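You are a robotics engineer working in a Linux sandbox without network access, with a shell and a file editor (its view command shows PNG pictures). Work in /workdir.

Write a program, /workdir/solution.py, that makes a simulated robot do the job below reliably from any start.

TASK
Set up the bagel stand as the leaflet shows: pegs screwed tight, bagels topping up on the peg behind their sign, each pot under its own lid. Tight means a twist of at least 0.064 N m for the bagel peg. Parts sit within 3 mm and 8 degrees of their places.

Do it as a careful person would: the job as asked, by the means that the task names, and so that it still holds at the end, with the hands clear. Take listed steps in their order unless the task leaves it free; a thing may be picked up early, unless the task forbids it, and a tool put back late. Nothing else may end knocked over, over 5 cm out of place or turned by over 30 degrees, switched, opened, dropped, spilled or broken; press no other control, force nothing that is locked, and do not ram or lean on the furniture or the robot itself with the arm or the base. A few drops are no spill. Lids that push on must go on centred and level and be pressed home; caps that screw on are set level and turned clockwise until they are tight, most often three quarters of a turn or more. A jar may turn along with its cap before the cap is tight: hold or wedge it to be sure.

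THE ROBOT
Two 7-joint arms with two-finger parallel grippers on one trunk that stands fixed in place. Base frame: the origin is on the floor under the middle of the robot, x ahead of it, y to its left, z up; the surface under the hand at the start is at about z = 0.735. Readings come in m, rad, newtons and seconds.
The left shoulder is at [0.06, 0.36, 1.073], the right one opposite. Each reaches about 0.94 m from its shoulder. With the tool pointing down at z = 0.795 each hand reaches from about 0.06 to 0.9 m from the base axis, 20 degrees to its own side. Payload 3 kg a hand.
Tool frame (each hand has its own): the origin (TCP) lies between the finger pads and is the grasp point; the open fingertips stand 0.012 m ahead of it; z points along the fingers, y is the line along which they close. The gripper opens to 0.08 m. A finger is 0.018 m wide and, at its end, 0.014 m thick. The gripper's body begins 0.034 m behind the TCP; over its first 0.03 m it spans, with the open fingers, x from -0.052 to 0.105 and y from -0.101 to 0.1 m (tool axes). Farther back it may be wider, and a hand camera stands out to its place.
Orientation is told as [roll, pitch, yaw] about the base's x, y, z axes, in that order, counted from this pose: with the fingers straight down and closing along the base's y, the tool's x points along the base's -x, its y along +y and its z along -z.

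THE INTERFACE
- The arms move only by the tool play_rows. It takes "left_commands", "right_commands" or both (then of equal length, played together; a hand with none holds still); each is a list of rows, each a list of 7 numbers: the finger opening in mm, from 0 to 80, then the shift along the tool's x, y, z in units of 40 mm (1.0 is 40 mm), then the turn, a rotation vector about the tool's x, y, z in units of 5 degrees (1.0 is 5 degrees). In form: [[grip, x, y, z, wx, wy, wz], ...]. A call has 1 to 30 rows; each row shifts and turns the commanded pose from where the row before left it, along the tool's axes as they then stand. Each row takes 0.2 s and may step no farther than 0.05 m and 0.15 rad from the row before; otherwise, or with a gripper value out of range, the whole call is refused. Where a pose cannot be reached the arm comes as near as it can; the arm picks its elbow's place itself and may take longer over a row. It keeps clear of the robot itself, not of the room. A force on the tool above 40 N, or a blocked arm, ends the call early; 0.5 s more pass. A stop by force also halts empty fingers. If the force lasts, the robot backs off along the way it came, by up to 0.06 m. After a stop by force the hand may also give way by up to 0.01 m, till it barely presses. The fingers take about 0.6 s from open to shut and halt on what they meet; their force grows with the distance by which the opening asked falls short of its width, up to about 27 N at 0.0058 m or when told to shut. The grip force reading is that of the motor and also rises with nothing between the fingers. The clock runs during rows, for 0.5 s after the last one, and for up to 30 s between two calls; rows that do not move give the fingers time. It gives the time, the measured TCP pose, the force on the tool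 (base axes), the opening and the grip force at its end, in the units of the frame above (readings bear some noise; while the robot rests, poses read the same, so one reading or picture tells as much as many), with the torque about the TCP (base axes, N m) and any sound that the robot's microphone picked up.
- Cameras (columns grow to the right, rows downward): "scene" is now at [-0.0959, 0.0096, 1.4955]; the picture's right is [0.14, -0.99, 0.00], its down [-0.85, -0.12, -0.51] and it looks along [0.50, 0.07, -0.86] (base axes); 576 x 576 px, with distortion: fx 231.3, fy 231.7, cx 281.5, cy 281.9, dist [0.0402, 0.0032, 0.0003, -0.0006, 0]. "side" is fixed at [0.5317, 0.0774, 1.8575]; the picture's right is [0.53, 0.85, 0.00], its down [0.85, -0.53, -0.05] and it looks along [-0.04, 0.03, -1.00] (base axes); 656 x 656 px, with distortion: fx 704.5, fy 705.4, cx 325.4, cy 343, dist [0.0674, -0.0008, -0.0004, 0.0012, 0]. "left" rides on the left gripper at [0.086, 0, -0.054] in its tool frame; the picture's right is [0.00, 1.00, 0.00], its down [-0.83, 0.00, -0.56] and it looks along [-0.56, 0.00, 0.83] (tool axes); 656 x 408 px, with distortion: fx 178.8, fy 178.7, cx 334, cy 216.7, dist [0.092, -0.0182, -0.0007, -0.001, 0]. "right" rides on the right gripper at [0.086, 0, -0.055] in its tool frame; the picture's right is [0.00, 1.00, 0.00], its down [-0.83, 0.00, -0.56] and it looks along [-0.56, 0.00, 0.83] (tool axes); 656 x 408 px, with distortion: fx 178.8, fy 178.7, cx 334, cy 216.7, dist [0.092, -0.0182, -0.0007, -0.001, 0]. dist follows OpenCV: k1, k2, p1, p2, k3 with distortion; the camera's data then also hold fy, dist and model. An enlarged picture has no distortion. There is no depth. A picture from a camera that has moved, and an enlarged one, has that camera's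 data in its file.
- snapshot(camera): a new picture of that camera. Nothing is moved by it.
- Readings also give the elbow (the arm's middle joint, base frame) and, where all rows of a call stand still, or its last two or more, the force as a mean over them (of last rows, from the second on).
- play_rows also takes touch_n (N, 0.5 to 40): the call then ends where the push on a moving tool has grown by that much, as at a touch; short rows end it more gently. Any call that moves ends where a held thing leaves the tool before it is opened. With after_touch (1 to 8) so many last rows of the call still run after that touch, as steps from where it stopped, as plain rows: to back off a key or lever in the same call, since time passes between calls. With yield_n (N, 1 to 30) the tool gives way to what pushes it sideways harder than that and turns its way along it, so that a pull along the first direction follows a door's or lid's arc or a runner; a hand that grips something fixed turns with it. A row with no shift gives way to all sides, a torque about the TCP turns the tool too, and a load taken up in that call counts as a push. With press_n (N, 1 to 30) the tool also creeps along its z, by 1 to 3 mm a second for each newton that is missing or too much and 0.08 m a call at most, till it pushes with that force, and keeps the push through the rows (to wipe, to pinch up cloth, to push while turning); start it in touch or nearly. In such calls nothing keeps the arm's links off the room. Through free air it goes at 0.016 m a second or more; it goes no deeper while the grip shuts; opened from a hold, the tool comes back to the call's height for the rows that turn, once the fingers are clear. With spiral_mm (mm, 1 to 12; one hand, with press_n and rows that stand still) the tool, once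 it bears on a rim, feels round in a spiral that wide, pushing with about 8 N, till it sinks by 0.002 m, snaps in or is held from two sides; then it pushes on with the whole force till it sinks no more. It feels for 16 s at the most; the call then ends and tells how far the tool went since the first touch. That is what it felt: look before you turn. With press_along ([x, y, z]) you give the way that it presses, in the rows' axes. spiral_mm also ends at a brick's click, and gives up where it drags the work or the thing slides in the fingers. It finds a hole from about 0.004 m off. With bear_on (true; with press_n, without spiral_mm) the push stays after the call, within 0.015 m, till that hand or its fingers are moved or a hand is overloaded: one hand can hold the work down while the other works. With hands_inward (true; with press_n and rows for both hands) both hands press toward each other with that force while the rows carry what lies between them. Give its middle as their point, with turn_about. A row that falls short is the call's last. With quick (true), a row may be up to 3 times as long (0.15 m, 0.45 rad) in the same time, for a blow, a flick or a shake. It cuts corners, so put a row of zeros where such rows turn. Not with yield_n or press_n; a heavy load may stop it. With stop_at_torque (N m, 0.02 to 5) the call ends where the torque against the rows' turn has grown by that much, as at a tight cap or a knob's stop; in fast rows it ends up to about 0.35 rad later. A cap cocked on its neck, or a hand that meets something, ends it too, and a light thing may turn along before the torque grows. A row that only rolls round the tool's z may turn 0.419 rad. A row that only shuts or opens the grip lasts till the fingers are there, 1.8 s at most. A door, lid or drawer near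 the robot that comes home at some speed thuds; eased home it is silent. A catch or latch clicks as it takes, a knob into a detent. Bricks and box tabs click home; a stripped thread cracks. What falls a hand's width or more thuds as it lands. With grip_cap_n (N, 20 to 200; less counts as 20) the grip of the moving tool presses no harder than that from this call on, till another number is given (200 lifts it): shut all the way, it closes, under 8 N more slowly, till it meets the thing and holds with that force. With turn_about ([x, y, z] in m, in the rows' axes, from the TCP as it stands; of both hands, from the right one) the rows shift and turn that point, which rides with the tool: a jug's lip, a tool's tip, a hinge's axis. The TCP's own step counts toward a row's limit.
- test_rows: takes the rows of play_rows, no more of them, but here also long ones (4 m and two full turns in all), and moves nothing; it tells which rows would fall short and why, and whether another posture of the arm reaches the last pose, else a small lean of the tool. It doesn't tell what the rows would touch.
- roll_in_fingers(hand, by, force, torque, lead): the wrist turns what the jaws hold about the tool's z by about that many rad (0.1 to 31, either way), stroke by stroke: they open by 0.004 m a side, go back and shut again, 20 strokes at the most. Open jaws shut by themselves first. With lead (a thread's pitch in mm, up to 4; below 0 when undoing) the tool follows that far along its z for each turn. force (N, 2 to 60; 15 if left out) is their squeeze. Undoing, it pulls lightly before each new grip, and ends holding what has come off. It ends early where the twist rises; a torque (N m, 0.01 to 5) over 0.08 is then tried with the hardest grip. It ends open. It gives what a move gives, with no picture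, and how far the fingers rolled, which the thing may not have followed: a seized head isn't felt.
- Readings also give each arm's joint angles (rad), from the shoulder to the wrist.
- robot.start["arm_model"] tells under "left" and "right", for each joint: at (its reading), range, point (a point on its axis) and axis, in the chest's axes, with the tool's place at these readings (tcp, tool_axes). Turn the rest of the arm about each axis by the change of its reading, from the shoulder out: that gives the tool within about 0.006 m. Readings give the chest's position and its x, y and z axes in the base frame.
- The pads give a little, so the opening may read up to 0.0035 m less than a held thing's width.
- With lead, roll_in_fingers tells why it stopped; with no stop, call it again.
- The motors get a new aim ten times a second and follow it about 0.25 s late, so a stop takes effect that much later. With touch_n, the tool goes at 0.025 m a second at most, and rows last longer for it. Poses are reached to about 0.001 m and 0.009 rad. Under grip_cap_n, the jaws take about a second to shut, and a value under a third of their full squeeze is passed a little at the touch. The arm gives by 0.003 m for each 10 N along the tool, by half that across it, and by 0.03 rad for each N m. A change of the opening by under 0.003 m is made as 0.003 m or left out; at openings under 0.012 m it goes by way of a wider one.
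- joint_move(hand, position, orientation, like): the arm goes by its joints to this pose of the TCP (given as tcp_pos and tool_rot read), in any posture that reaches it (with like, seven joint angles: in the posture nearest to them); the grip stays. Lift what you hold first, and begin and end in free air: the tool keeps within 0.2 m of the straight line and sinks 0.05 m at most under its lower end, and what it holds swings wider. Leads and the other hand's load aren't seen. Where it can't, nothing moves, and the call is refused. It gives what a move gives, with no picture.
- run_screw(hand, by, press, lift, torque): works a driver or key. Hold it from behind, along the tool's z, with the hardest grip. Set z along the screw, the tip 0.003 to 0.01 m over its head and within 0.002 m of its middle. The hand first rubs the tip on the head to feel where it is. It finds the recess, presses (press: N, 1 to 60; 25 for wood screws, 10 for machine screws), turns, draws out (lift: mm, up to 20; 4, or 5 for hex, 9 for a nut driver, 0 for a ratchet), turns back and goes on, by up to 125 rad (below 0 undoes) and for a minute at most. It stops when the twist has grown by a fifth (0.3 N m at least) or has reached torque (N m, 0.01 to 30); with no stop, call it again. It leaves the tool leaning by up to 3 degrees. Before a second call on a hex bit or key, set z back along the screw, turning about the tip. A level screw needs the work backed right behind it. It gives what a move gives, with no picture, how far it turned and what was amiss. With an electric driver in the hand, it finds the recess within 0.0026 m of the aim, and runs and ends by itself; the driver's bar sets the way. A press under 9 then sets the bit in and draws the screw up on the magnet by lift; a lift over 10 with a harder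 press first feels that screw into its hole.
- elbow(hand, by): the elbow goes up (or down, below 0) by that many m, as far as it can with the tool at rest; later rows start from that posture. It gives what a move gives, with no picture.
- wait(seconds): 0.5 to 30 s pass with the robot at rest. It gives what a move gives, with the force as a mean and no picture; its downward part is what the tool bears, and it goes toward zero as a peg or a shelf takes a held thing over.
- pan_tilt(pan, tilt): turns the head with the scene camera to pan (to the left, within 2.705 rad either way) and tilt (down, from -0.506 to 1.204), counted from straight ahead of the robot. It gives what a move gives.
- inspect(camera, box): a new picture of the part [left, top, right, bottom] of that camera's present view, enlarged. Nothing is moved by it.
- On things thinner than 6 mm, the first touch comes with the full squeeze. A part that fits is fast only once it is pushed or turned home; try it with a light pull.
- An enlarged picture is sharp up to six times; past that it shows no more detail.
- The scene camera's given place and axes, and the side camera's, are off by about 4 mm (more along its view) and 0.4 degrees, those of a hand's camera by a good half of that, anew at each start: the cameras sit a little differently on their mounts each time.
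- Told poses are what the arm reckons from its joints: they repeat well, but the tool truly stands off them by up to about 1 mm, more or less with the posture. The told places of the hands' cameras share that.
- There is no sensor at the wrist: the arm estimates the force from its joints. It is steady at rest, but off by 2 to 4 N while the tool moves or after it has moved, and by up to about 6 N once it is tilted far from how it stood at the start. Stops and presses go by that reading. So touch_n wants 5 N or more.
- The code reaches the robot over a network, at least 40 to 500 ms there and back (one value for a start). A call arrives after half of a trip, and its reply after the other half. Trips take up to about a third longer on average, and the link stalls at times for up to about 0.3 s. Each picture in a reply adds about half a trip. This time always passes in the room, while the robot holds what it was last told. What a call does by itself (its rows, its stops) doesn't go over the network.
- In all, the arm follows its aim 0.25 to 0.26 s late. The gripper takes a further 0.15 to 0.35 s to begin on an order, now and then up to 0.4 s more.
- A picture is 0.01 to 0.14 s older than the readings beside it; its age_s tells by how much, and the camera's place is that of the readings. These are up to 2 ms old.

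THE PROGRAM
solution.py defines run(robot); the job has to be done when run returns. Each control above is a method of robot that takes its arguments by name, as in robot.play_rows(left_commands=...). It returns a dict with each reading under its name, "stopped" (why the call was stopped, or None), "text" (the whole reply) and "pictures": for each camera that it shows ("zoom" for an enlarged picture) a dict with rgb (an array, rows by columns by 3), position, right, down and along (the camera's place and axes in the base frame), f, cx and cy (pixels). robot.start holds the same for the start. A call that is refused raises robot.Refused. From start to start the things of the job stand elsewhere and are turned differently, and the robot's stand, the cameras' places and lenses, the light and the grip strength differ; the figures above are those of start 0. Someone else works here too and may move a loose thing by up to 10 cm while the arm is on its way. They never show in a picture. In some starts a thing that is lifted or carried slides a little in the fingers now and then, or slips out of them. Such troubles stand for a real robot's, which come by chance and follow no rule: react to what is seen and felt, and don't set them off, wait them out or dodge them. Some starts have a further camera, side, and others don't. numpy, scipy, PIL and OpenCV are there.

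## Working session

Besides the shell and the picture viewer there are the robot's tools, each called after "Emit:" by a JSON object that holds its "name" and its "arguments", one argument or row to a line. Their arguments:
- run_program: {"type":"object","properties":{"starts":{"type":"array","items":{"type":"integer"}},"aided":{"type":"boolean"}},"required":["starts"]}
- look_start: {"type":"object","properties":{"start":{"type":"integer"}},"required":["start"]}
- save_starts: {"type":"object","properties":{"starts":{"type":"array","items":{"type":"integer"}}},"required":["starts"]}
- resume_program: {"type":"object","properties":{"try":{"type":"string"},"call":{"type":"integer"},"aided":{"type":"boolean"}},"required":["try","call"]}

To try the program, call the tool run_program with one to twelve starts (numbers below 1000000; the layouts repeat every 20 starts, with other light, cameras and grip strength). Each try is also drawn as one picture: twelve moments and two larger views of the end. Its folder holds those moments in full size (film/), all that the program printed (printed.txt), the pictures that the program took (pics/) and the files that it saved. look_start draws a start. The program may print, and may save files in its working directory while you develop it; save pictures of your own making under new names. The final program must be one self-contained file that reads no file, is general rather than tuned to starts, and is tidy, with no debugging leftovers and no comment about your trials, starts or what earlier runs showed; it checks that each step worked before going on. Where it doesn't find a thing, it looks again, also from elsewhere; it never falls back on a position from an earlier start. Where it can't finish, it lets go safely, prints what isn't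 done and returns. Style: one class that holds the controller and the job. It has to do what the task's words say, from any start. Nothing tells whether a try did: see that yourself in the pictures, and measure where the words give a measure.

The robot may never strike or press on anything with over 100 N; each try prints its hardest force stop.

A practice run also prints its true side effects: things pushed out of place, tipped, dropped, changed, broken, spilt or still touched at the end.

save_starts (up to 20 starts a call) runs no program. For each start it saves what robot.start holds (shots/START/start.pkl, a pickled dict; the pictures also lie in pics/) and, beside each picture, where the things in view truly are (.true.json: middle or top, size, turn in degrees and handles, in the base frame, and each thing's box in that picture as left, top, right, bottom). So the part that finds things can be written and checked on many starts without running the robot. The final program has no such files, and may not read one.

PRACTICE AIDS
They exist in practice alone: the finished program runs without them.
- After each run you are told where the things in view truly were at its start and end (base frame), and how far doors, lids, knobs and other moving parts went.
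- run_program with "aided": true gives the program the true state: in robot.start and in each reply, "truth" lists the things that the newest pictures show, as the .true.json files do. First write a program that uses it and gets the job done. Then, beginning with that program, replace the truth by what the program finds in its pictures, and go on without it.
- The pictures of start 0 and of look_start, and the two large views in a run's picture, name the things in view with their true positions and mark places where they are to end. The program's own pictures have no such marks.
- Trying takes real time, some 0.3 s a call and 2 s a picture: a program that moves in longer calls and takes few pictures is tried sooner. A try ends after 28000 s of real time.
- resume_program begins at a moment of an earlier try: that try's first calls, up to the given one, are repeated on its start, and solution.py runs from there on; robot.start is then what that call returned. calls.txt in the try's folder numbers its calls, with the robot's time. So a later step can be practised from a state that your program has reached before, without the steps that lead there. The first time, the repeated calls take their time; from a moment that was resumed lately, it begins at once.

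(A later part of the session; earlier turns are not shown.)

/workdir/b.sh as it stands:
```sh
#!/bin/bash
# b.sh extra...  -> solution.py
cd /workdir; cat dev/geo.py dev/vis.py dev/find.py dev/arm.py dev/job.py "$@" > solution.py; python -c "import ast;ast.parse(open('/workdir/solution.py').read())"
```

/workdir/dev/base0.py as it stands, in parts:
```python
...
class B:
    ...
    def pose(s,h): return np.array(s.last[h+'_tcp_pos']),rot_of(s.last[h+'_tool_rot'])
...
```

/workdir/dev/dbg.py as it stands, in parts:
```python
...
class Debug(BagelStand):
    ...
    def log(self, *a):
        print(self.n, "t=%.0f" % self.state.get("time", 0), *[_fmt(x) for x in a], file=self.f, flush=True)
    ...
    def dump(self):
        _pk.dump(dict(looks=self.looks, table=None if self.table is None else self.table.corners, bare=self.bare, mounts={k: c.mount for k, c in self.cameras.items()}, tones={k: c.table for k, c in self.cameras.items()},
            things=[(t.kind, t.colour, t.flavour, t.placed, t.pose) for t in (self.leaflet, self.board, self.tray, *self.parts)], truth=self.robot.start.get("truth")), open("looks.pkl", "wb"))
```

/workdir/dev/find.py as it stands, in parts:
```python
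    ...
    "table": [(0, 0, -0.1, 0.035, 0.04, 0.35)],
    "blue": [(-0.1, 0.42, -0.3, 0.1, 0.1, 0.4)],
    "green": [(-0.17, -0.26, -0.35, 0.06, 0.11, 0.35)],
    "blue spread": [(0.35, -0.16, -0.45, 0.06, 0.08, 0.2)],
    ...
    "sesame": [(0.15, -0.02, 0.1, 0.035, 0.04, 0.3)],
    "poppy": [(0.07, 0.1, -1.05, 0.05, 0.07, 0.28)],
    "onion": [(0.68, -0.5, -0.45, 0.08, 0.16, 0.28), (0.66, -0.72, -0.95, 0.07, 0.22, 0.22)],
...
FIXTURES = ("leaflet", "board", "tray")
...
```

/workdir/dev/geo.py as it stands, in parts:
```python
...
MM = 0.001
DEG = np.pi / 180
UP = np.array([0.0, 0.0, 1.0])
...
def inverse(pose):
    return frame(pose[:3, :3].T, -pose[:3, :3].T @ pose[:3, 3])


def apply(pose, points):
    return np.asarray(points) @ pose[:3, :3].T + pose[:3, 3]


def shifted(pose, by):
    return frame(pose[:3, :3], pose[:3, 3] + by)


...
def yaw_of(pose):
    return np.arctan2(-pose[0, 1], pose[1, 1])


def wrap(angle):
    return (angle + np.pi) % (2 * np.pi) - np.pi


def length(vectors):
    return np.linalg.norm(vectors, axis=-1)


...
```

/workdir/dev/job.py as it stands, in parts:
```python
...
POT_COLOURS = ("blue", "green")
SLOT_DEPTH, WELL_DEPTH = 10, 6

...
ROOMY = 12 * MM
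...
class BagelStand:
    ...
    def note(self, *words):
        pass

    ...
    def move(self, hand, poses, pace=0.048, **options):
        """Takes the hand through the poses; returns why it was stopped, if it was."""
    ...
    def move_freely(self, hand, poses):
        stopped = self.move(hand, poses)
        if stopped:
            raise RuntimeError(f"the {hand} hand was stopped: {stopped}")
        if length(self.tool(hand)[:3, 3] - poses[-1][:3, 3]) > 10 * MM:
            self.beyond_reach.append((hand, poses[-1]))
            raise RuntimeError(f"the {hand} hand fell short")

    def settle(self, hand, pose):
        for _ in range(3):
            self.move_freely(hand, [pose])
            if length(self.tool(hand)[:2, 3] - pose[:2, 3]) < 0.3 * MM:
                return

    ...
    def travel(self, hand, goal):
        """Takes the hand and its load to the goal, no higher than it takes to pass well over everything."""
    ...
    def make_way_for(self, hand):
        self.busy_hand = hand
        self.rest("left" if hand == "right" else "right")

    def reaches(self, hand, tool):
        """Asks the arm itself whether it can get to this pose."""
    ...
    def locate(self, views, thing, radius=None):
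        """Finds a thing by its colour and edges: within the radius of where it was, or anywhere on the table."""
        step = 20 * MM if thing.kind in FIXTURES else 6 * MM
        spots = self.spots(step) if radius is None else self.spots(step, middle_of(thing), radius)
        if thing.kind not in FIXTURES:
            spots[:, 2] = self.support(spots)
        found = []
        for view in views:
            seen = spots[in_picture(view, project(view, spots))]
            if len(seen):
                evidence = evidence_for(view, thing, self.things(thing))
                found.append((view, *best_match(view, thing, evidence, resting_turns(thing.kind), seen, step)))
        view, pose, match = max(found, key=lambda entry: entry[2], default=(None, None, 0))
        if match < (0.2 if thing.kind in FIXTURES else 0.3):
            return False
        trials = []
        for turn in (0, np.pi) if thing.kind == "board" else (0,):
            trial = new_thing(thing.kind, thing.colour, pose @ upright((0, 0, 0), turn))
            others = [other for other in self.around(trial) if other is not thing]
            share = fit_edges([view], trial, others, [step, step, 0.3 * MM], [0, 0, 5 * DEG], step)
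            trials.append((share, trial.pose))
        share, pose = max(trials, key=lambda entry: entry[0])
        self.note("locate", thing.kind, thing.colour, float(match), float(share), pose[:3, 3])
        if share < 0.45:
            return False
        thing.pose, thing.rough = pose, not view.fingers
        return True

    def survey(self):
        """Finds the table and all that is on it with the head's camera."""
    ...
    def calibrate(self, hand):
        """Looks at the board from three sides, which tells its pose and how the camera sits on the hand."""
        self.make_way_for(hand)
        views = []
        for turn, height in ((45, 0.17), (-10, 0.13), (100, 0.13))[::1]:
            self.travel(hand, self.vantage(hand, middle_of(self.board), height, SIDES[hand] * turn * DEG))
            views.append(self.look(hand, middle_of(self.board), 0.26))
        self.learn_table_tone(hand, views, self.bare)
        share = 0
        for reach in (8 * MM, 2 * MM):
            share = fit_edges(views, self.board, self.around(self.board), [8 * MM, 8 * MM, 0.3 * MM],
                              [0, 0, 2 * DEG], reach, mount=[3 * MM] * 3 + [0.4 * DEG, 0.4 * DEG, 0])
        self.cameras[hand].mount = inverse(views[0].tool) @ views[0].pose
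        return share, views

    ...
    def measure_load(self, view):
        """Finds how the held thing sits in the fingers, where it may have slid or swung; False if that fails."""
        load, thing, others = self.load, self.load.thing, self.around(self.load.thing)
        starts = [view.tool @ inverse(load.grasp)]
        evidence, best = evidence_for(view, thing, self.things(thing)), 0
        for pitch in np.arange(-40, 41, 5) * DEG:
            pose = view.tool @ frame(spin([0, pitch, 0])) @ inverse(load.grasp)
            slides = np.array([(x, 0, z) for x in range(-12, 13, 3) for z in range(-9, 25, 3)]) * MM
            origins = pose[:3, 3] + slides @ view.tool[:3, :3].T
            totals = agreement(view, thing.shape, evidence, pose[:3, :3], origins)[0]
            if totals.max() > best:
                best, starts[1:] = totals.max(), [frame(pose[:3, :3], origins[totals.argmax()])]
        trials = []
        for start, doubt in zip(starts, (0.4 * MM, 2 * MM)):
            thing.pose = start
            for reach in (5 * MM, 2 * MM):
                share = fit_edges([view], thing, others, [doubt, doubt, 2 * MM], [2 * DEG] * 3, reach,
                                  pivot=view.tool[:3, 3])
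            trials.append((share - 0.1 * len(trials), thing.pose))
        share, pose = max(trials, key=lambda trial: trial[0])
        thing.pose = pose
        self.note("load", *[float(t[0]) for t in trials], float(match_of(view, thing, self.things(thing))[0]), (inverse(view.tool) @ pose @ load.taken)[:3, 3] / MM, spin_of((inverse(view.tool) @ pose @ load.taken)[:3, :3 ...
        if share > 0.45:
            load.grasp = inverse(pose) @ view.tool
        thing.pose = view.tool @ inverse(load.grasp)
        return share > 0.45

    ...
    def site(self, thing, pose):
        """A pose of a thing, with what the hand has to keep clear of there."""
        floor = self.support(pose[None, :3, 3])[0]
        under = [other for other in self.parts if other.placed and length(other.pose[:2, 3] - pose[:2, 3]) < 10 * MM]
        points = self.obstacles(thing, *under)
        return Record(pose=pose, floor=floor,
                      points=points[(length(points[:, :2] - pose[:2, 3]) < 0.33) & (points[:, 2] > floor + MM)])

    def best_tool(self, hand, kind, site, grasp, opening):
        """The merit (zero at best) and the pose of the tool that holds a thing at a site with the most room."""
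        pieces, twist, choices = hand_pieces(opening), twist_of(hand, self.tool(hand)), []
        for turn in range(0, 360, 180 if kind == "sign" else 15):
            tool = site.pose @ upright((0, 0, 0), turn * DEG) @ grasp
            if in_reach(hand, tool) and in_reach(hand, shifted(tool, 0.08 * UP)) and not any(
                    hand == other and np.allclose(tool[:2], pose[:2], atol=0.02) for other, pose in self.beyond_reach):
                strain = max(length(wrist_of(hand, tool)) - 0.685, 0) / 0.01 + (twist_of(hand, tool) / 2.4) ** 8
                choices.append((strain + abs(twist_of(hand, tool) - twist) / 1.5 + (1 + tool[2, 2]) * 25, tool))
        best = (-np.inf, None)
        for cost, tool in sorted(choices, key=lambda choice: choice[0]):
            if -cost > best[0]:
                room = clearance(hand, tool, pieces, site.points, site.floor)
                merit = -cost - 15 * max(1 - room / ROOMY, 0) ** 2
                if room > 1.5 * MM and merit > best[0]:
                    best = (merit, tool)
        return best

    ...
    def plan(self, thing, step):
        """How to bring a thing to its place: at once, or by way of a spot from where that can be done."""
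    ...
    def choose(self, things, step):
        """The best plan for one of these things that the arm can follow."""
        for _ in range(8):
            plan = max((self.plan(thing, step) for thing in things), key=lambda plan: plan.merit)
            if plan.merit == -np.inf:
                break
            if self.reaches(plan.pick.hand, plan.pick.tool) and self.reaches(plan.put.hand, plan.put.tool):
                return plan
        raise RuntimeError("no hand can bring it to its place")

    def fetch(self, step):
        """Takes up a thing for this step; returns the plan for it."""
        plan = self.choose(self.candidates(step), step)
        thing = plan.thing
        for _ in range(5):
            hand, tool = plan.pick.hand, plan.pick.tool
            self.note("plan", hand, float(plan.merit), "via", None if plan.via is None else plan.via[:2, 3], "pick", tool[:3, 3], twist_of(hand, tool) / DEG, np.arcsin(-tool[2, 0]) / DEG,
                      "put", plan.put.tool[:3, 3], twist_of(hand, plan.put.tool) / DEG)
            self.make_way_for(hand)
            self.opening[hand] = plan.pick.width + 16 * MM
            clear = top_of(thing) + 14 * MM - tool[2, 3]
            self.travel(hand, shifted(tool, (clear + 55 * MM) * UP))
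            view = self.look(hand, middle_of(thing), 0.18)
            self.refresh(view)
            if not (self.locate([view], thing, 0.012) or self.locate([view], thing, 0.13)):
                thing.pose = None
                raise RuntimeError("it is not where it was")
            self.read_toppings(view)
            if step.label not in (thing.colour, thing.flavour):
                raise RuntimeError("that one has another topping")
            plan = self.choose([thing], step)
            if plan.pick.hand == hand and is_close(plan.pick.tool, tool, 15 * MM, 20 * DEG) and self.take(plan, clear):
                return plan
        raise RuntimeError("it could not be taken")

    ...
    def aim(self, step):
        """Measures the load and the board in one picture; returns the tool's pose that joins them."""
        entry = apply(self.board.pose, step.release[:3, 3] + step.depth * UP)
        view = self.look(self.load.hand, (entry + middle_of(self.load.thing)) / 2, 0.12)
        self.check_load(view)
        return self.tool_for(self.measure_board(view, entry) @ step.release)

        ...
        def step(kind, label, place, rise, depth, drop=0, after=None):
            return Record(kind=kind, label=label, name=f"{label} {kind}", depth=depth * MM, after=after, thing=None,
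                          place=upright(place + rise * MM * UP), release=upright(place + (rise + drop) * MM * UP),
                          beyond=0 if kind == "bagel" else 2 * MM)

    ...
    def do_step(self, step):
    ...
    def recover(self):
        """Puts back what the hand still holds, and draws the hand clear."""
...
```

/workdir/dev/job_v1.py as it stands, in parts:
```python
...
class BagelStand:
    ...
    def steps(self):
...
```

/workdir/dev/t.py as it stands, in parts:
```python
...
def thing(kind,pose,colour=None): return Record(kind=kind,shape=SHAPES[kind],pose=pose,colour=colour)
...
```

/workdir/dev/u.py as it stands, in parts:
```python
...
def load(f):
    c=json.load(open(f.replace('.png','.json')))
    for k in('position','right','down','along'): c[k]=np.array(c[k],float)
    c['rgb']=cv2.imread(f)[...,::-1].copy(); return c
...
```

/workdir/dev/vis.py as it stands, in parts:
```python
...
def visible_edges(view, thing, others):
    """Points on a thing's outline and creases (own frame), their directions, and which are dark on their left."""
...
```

```bash
cd /workdir; python - <<'EOF'
p='dev/find.py'; s=open(p).read()
s=s.replace('"poppy": [(0.07, 0.1, -1.05, 0.05, 0.07, 0.28)]','"poppy": [(0.07, 0.1, -1.05, 0.05, 0.07, 0.28), (0.26, 0.1, -1.4, 0.08, 0.07, 0.22)]')
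s=s.replace('"blue": [(-0.1, 0.42, -0.3, 0.1, 0.1, 0.4)]','"blue": [(-0.1, 0.42, -0.3, 0.1, 0.1, 0.4), (-0.38, 0.58, -0.65, 0.08, 0.07, 0.3)]')
s=s.replace('"green": [(-0.17, -0.26, -0.35, 0.06, 0.11, 0.35)]','"green": [(-0.17, -0.26, -0.35, 0.06, 0.11, 0.35), (-0.34, -0.39, -0.65, 0.06, 0.07, 0.25)]')
open(p,'w').write(s)
p='dev/arm.py'; s=open(p).read()
s+='''

def in_sight(eye, target, points):
    """Whether the line of sight passes all these points with room to spare."""
    along = np.clip((points - eye) @ (target - eye) / length(target - eye) ** 2, 0, 0.8)
    return length(points - eye - along[:, None] * (target - eye)).min(initial=1) > 12 * MM
'''
open(p,'w').write(s)
p='dev/job.py'; s=open(p).read()
s=s.replace("SLOT_DEPTH, WELL_DEPTH = 10, 6","SLOT_DEPTH, WELL_DEPTH = 7, 7")
s=s.replace('''        if match < (0.2 if thing.kind in FIXTURES else 0.3):
            return False
''','''        if match < 0.1:
            return False
''').replace('''        if share < 0.45:
            return False
        thing.pose''','''        if share < (0.45 if match > (0.2 if thing.kind in FIXTURES else 0.3) else 0.8):
            return False
        thing.pose''')
s=s.replace('''                merit = -cost - 15 * max(1 - room / ROOMY, 0) ** 2
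''','''                eye = apply(tool, self.cameras[hand].mount[:3, 3]) + 15 * MM * UP
                merit = -cost - 15 * max(1 - room / ROOMY, 0) ** 2 - 5 * (not in_sight(eye, site.pose[:3, 3], site.points))
''')
s=s.replace('''                break
            if self.reaches(plan.pick.hand''','''                break
            self.make_way_for(plan.pick.hand)
            if self.reaches(plan.pick.hand''').replace('''            self.make_way_for(hand)
            self.opening[hand] = plan.pick.width''','''            self.opening[hand] = plan.pick.width''')
s=s.replace('''        starts = [view.tool @ inverse(load.grasp)]
''','''        if len(visible_edges(view, thing, others)[0]) < 0.75 * len(visible_edges(view, thing, [])[0]):
            self.note("load hidden")
            return True
        starts = [view.tool @ inverse(load.grasp)]
''')
s=s.replace('''            self.move_freely(hand, [pose])
            if length(self.tool(hand)[:2, 3]''','''            self.move_freely(hand, [pose])
            self.note("settle", (self.tool(hand)[:3, 3] - pose[:3, 3]) / MM)
            if length(self.tool(hand)[:2, 3]''')
open(p,'w').write(s)
EOF
cat > dev/x6.py <<'EOF'
class X(Debug):
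    def insert(self, plan, step):
        hand = self.load.hand
        self.travel(hand, shifted(plan.put.tool, (step.depth + 22 * MM) * UP))
        tool = self.aim(step)
        self.settle(hand, shifted(tool, (step.depth + 4 * MM) * UP))
        good = []
        for axis, offs in ((1, (-1.5, -1, -0.5, 0, 0.5, 1, 1.5)), (0, (-1.2, -0.6, 0.6, 1.2, 0))):
            for o in offs:
                if o in (-1.5, 0, -1.2): tool = self.aim(step)
                B = self.board.pose[:3, :3]; f = np.zeros(3); f[axis] = o
                if axis == 0 and good: f[1] = np.median(good)
                t = shifted(tool, B @ f * MM)
                self.settle(hand, shifted(t, (step.depth + 2 * MM) * UP))
                e = (self.tool(hand)[:3, 3] - tool[:3, 3]) @ B / MM; yaw = wrap(yaw_of(self.tool(hand)) - yaw_of(tool)) / DEG
                self.move(hand, [shifted(t, 2 * MM * UP)], pace=0.003, touch_n=5)
                g = (self.tool(hand)[:3, 3] - tool[:3, 3]) @ B / MM
                if g[2] < 4 and axis == 1: good.append(o)
                self.log("POKE", "IN " if g[2] < 4 else "out", "cam %+d" % np.sign(tool[:3, 0] @ B[:, 1]), "%5.1f %5.1f | %5.1f %5.1f %4.1f yaw %.1f" % (*e[:2], *g, yaw))
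                self.move_freely(hand, [shifted(self.tool(hand), (step.depth + 4 * MM - g[2] * MM) * UP)])
        Debug.insert(self, plan, step)
def run(robot):
    j = X(robot)
    j.survey()
    for h in ("left", "right"): j.calibrate(h)
    for k in (12, 13):
        try: j.do_step(j.steps[k])
        except RuntimeError as e:
            j.log("TROUBLE", e); j.recover()
    j.dump()
EOF
./b.sh dev/dbg.py dev/x6.py
```

```text
(no output)
```

Emit:
{"name": "run_program", "arguments": {
  "starts": [7,112,113]
}}

```text
start 7: the program ran to its end; ended at 253 s after 225 calls; force stops 0; side effects: none; picture: runs/016_start7/film.png
truly, at the start (base frame, m): bagel board middle [0.505, 0.17, 0.751], turned 69.0 degrees; sesame bagel middle [0.46, 0.517, 0.752], turned -84.0 degrees; sesame bagel middle [0.363, 0.595, 0.752], turned -14.0 degrees; sesame bagel middle [0.557, 0.44, 0.752], turned 56.0 degrees; sesame sign middle [0.513, -0.146, 0.752], turned 65.0 degrees; poppy bagel middle [0.538, 0.615, 0.752], turned -59.0 degrees; poppy bagel middle [0.373, 0.507, 0.752], turned 11.0 degrees; poppy bagel middle [0.47, 0.43, 0.752], turned 81.0 degrees; poppy sign middle [0.601, -0.108, 0.752], turned 31.0 degrees; onion bagel middle [0.383, 0.42, 0.752], turned -34.0 degrees; onion bagel middle [0.45, 0.605, 0.752], turned 36.0 degrees; onion bagel middle [0.548, 0.527, 0.752], turned 106.0 degrees; onion sign middle [0.595, -0.061, 0.752], turned 160.0 degrees; blue spread pot middle [0.449, -0.204, 0.752], turned -85.0 degrees; blue pot lid middle [0.379, -0.067, 0.748], turned -63.0 degrees; green spread pot middle [0.46, -0.052, 0.752], turned -88.0 degrees
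truly, at the end (base frame, m): bagel board middle [0.505, 0.17, 0.751], turned 69.0 degrees; sesame bagel middle [0.46, 0.517, 0.752], turned -84.0 degrees; sesame bagel middle [0.363, 0.595, 0.752], turned -14.0 degrees; sesame bagel middle [0.557, 0.44, 0.752], turned 56.0 degrees; sesame sign middle [0.474, 0.074, 0.77], turned 69.0 degrees; poppy bagel middle [0.538, 0.615, 0.752], turned -59.0 degrees; poppy bagel middle [0.373, 0.507, 0.752], turned 11.0 degrees; poppy bagel middle [0.47, 0.43, 0.752], turned 81.0 degrees; poppy sign middle [0.601, -0.107, 0.752], turned 31.0 degrees; onion bagel middle [0.383, 0.42, 0.752], turned -34.0 degrees; onion bagel middle [0.45, 0.605, 0.752], turned 36.0 degrees; onion bagel middle [0.548, 0.527, 0.752], turned 106.0 degrees; onion sign middle [0.595, -0.061, 0.752], turned 160.0 degrees; blue spread pot middle [0.449, -0.204, 0.752], turned -85.0 degrees; blue pot lid middle [0.379, -0.067, 0.748], turned -63.0 degrees; green spread pot middle [0.46, -0.052, 0.752], turned -88.0 degrees

start 112: the program ran to its end; ended at 280 s after 202 calls; force stops 0; side effects: none; picture: runs/016_start112/film.png
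truly, at the start (base frame, m): bagel board middle [0.575, 0.225, 0.751], turned -177.0 degrees; sesame bagel middle [0.533, 0.517, 0.752], turned -81.0 degrees; sesame bagel middle [0.433, 0.591, 0.752], turned -11.0 degrees; sesame bagel middle [0.633, 0.444, 0.752], turned 59.0 degrees; sesame sign middle [0.551, -0.085, 0.752], turned -91.0 degrees; poppy bagel middle [0.607, 0.618, 0.752], turned -56.0 degrees; poppy bagel middle [0.446, 0.504, 0.752], turned 14.0 degrees; poppy bagel middle [0.546, 0.43, 0.752], turned 84.0 degrees; poppy sign middle [0.459, -0.249, 0.752], turned -80.0 degrees; onion bagel middle [0.459, 0.417, 0.752], turned -31.0 degrees; onion bagel middle [0.52, 0.604, 0.752], turned 39.0 degrees; onion bagel middle [0.62, 0.531, 0.752], turned 109.0 degrees; onion sign middle [0.554, 0.027, 0.752], turned -131.0 degrees; blue spread pot middle [0.516, -0.161, 0.752], turned -70.0 degrees; blue pot lid middle [0.462, -0.087, 0.748], turned -88.0 degrees; green spread pot middle [0.49, -0.012, 0.752], turned -92.0 degrees
truly, at the end (base frame, m): bagel board middle [0.575, 0.225, 0.751], turned -177.0 degrees; sesame bagel middle [0.533, 0.517, 0.752], turned -81.0 degrees; sesame bagel middle [0.433, 0.591, 0.752], turned -11.0 degrees; sesame bagel middle [0.633, 0.444, 0.752], turned 59.0 degrees; sesame sign middle [0.674, 0.236, 0.77], turned -177.0 degrees; poppy bagel middle [0.607, 0.618, 0.752], turned -56.0 degrees; poppy bagel middle [0.446, 0.504, 0.752], turned 14.0 degrees; poppy bagel middle [0.546, 0.43, 0.752], turned 84.0 degrees; poppy sign middle [0.574, 0.231, 0.77], turned 3.0 degrees; onion bagel middle [0.459, 0.417, 0.752], turned -31.0 degrees; onion bagel middle [0.52, 0.604, 0.752], turned 39.0 degrees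; onion bagel middle [0.62, 0.531, 0.752], turned 109.0 degrees; onion sign middle [0.554, 0.027, 0.752], turned -131.0 degrees; blue spread pot middle [0.516, -0.161, 0.752], turned -70.0 degrees; blue pot lid middle [0.462, -0.087, 0.748], turned -88.0 degrees; green spread pot middle [0.49, -0.012, 0.752], turned -92.0 degrees

start 113: the program ran to its end; ended at 305 s after 196 calls; force stops 0; side effects: none; picture: runs/016_start113/film.png
truly, at the start (base frame, m): bagel board middle [0.599, 0.226, 0.751], turned 170.0 degrees; sesame bagel middle [0.612, 0.532, 0.752], turned -88.0 degrees; sesame bagel middle [0.521, 0.617, 0.752], turned -18.0 degrees; sesame bagel middle [0.703, 0.447, 0.752], turned 52.0 degrees; sesame sign middle [0.732, 0.045, 0.752], turned -81.0 degrees; poppy bagel middle [0.697, 0.622, 0.752], turned -63.0 degrees; poppy bagel middle [0.524, 0.529, 0.752], turned 7.0 degrees; poppy bagel middle [0.615, 0.444, 0.752], turned 77.0 degrees; poppy sign middle [0.704, -0.175, 0.752], turned -135.0 degrees; onion bagel middle [0.527, 0.441, 0.752], turned -38.0 degrees; onion bagel middle [0.609, 0.62, 0.752], turned 32.0 degrees; onion bagel middle [0.7, 0.534, 0.752], turned 102.0 degrees; onion sign middle [0.632, 0.024, 0.752], turned -96.0 degrees; blue spread pot middle [0.544, -0.051, 0.752], turned -97.0 degrees; blue pot lid middle [0.46, 0.036, 0.748], turned -66.0 degrees; green spread pot middle [0.58, 0.027, 0.752], turned -81.0 degrees
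truly, at the end (base frame, m): bagel board middle [0.599, 0.226, 0.751], turned 170.0 degrees; sesame bagel middle [0.612, 0.532, 0.752], turned -88.0 degrees; sesame bagel middle [0.521, 0.617, 0.752], turned -18.0 degrees; sesame bagel middle [0.703, 0.447, 0.752], turned 52.0 degrees; sesame sign middle [0.698, 0.214, 0.77], turned 170.0 degrees; poppy bagel middle [0.697, 0.622, 0.752], turned -63.0 degrees; poppy bagel middle [0.524, 0.529, 0.752], turned 7.0 degrees; poppy bagel middle [0.615, 0.444, 0.752], turned 77.0 degrees; poppy sign middle [0.705, -0.176, 0.752], turned -134.0 degrees; onion bagel middle [0.527, 0.441, 0.752], turned -38.0 degrees; onion bagel middle [0.609, 0.62, 0.752], turned 32.0 degrees; onion bagel middle [0.7, 0.534, 0.752], turned 102.0 degrees; onion sign middle [0.632, 0.024, 0.752], turned -96.0 degrees; blue spread pot middle [0.544, -0.051, 0.752], turned -97.0 degrees; blue pot lid middle [0.46, 0.036, 0.748], turned -66.0 degrees; green spread pot middle [0.58, 0.027, 0.752], turned -81.0 degrees
```

```bash
cd /workdir; for r in runs/016*; do echo $r; grep -E "POKE|TROUBLE|placed|seated" $r/log.txt | cut -d' ' -f3- | sed 's/POKE//' | cut -c1-100; done; grep -A14 -m1 POKE runs/016_start7/log.txt | grep -v STOPPED | cut -c1-80
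```

```text
runs/016_start112
 out cam -1  -0.0  -1.6 |  -0.1  -1.6  7.2 yaw -0.1
 IN  cam -1   0.3  -0.8 |   0.4  -0.4  2.1 yaw 0.4
 IN  cam -1  -0.1  -0.9 |   0.4   0.4  3.0 yaw 0.5
 IN  cam -1   0.1   0.1 |   0.0  -0.1  2.3 yaw -0.0
 IN  cam -1  -0.1   0.4 |   0.4   0.7  2.5 yaw -0.0
 IN  cam -1  -0.1   0.8 |  -0.1   0.8  1.5 yaw 0.0
 IN  cam -1  -0.1   1.4 |  -0.2   1.1  2.1 yaw 0.0
 IN  cam -1  -0.4  -0.6 |  -0.9   0.5  2.3 yaw -0.3
 IN  cam -1  -0.5   0.3 |  -0.2   0.1  2.0 yaw -0.0
 IN  cam -1   1.3   0.3 |   0.4   0.7  1.9 yaw 0.0
 out cam -1   1.4   0.5 |   1.7   0.6  6.8 yaw 0.1
 IN  cam -1   0.8  -1.1 |  -0.1   0.9  2.0 yaw -0.0
seated True [0.4263 0.2431 -0.1561] [1.5 0.2 1.5]
placed sesame sign 1 0.706 1 [0.464 0.6225 -0.2447] [0.2622 -0.0211 -0.2706]
 out cam -1   0.2  -1.3 |   0.1  -1.5  6.6 yaw 0.3
 out cam -1  -0.1  -0.4 |   0.2  -1.5  6.7 yaw 0.0
 out cam -1  -0.0  -0.4 |  -0.0  -0.5  6.5 yaw 0.0
 IN  cam -1   0.0   0.1 |   0.1   0.7  2.1 yaw 0.2
 IN  cam -1   0.1   0.8 |  -0.1   0.6  2.3 yaw -0.1
 IN  cam -1  -0.4   1.3 |  -0.4   0.9  1.5 yaw -0.0
 IN  cam -1  -0.3   0.8 |   0.4   1.5  1.6 yaw 0.0
 IN  cam -1  -1.1   0.8 |  -0.7   1.2  2.1 yaw -0.3
 IN  cam -1  -0.0   1.0 |  -0.4   1.0  1.7 yaw 0.3
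 out cam -1  -0.1   0.2 |   0.6   0.6  5.0 yaw -0.2
 out cam -1   0.9   0.1 |   1.1   0.0  6.3 yaw -0.2
 IN  cam -1   0.0   1.1 |  -0.2   0.8  2.5 yaw -0.1
seated True [-0.5827 -0.767 -0.4325] [1.3 0.3 2.1]
placed poppy sign 0.97 0.468 1 [0.3516 0.7291 -1.035] [0.0921 0.2534 0.1704]
runs/016_start113
 IN  cam -1  -0.0  -1.8 |   0.3  -0.8  2.0 yaw 0.2
 IN  cam -1   0.8  -1.5 |  -0.3  -0.7  1.4 yaw -0.3
 IN  cam -1   0.0  -0.4 |   0.0  -0.5  1.2 yaw -0.3
 IN  cam -1   0.0   0.2 |   0.3  -0.4  2.2 yaw 0.2
 IN  cam -1  -0.6   1.0 |   0.7   0.7  2.4 yaw 0.1
 out cam -1   0.1   0.8 |  -0.6   0.5  6.5 yaw -0.1
 out cam -1  -0.4   1.2 |  -0.8   0.8  6.0 yaw 0.4
 out cam -1  -0.6  -0.9 |  -1.2  -1.0  6.8 yaw 0.4
 out cam -1  -0.9  -0.1 |  -0.7  -0.3  5.5 yaw -0.1
 IN  cam -1  -0.8  -0.9 |   1.3  -0.2  2.0 yaw 0.0
 IN  cam -1   0.8  -0.8 |   0.9  -0.2  2.7 yaw -0.0
 IN  cam -1   0.1  -0.4 |   0.2  -0.5  1.5 yaw -0.2
seated True [-0.1334 0.0591 0.1901] [-0.6 -0.5 -1.7]
placed sesame sign 1 0.718 1 [-0.1888 0.6073 -0.0105] [0.1619 -0.0702 0.0257]
 IN  cam +1   0.6  -0.8 |  -0.6  -2.1  2.6 yaw -0.4
 IN  cam +1   0.8  -1.1 |   0.2  -1.4  2.5 yaw -0.3
 IN  cam +1  -0.2  -0.8 |   0.5  -0.8  3.0 yaw -0.3
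 IN  cam +1  -0.1  -0.4 |  -0.1   0.6  3.0 yaw 0.0
 IN  cam +1   0.6   0.3 |  -0.1   0.9  3.3 yaw 0.0
 IN  cam +1   0.3   0.8 |  -0.6   1.3  3.2 yaw 0.1
 IN  cam +1  -1.1   1.7 |   0.1   1.3  3.2 yaw 0.2
 out cam +1  -0.8   0.6 |  -1.6  -0.3  4.0 yaw -0.5
 out cam +1  -0.7  -0.1 |  -0.7   0.8  4.0 yaw 0.1
 out cam +1   0.4  -0.2 |   0.3   0.4  4.0 yaw 0.0
 out cam +1   0.6   0.1 |   1.1   0.1  4.1 yaw 0.0
TROUBLE it slid in the fingers
runs/016_start7
 IN  cam +1   0.2  -0.8 |  -0.3  -1.7  2.2 yaw 0.2
 IN  cam +1  -0.3  -1.2 |   0.6  -0.9  1.9 yaw 0.2
 IN  cam +1   0.3  -0.9 |   0.2  -0.9  2.0 yaw 0.1
 IN  cam +1  -0.2   0.2 |   0.5  -0.6  1.8 yaw -0.4
 IN  cam +1   1.2   0.9 |  -0.3  -0.1  2.7 yaw 0.0
 out cam +1   0.2   1.0 |   0.3   1.2  6.9 yaw 0.4
 out cam +1  -0.4   1.6 |  -0.3   1.7  6.8 yaw -0.1
 out cam +1  -1.9  -2.1 |  -1.3  -1.2  7.2 yaw -0.2
 out cam +1  -0.5   0.1 |   0.3  -1.1  7.1 yaw -0.2
 out cam +1   0.6   0.2 |   0.3   0.9  5.4 yaw 0.1
 out cam +1   0.9  -0.6 |   1.2  -1.6  7.1 yaw 0.1
 IN  cam +1   0.1  -0.6 |   0.1  -0.4  1.7 yaw 0.2
seated True [0.6467 -0.1682 -0.2532] [1.3 -0.7 0.9]
placed sesame sign 1 0.697 1 [-0.404 -0.7901 -0.5912] [-0.3317 -0.1839 0.1601]
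 out cam +1  -0.3  -1.8 |   0.5  -1.2  5.1 yaw -0.2
 IN  cam +1  -0.1  -0.7 |  -0.1  -1.3  2.7 yaw 0.3
 IN  cam +1  -0.0   0.1 |  -0.1  -1.5  2.2 yaw 0.4
 out cam +1  -0.0   0.6 |   0.2   0.8  6.5 yaw -0.5
 out cam +1   0.4   0.8 |   0.8   0.9  6.7 yaw 0.1
 out cam +1  -0.5   1.0 |  -0.8   0.9  6.7 yaw 0.1
 out cam +1   0.1   1.5 |   0.5   1.6  6.7 yaw 0.1
 IN  cam +1  -1.4   0.1 |  -0.9  -1.5  1.4 yaw 0.0
 IN  cam +1   0.1  -0.9 |  -0.9  -1.3  2.0 yaw -0.0
 IN  cam +1  -0.2  -0.9 |   0.4  -1.3  1.6 yaw 0.0
 out cam +1   1.3  -0.7 |   1.5  -0.5  6.2 yaw 0.0
 out cam +1  -0.1  -0.9 |   0.1  -0.5  7.1 yaw -0.3
seated True [-0.2 0.1 6.3] [0.7 -0.7 1.3]
seated True [-0 -0.2 6.4] [0.9 -1.2 0.6]
seated True [-0.1 -0.4 6.2] [-0.1 -0.9 2]
seated True [0.1 -0.8 6.2] [0 -0.4 0]
TROUBLE it does not go into its place
44 t=71 POKE IN  cam +1   0.2  -0.8 |  -0.3  -1.7  2.2 yaw 0.2
46 t=73 settle [0.1537 0.4021 -0.7249]
47 t=74 settle [-0.3463 0.4021 0.3751]
48 t=74 settle [0.0537 -0.2979 0.3751]
49 t=76 POKE IN  cam +1  -0.3  -1.2 |   0.6  -0.9  1.9 yaw 0.2
51 t=78 settle [0.422 -0.0731 0.2751]
52 t=79 settle [-0.678 0.0269 -0.6249]
53 t=80 settle [0.422 0.1269 0.5751]
54 t=81 POKE IN  cam +1   0.3  -0.9 |   0.2  -0.9  2.0 yaw 0.1
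56 t=82 load 1 0.641 0.892 [-0.6138 0.2547 -0.3332] [0.1767 0.6749 0.1971]
56 t=82 board 0.993 [0.1331 0.1468 -0.1329] 0.048
57 t=83 settle [0.2271 0.6154 0.4683]
58 t=84 settle [-0.0729 -0.3846 0.2683]
59 t=85 settle [-0.2729 -0.0846 0.1683]
60 t=86 POKE IN  cam +1  -0.2   0.2 |   0.5  -0.6  1.8 yaw -0.4
```

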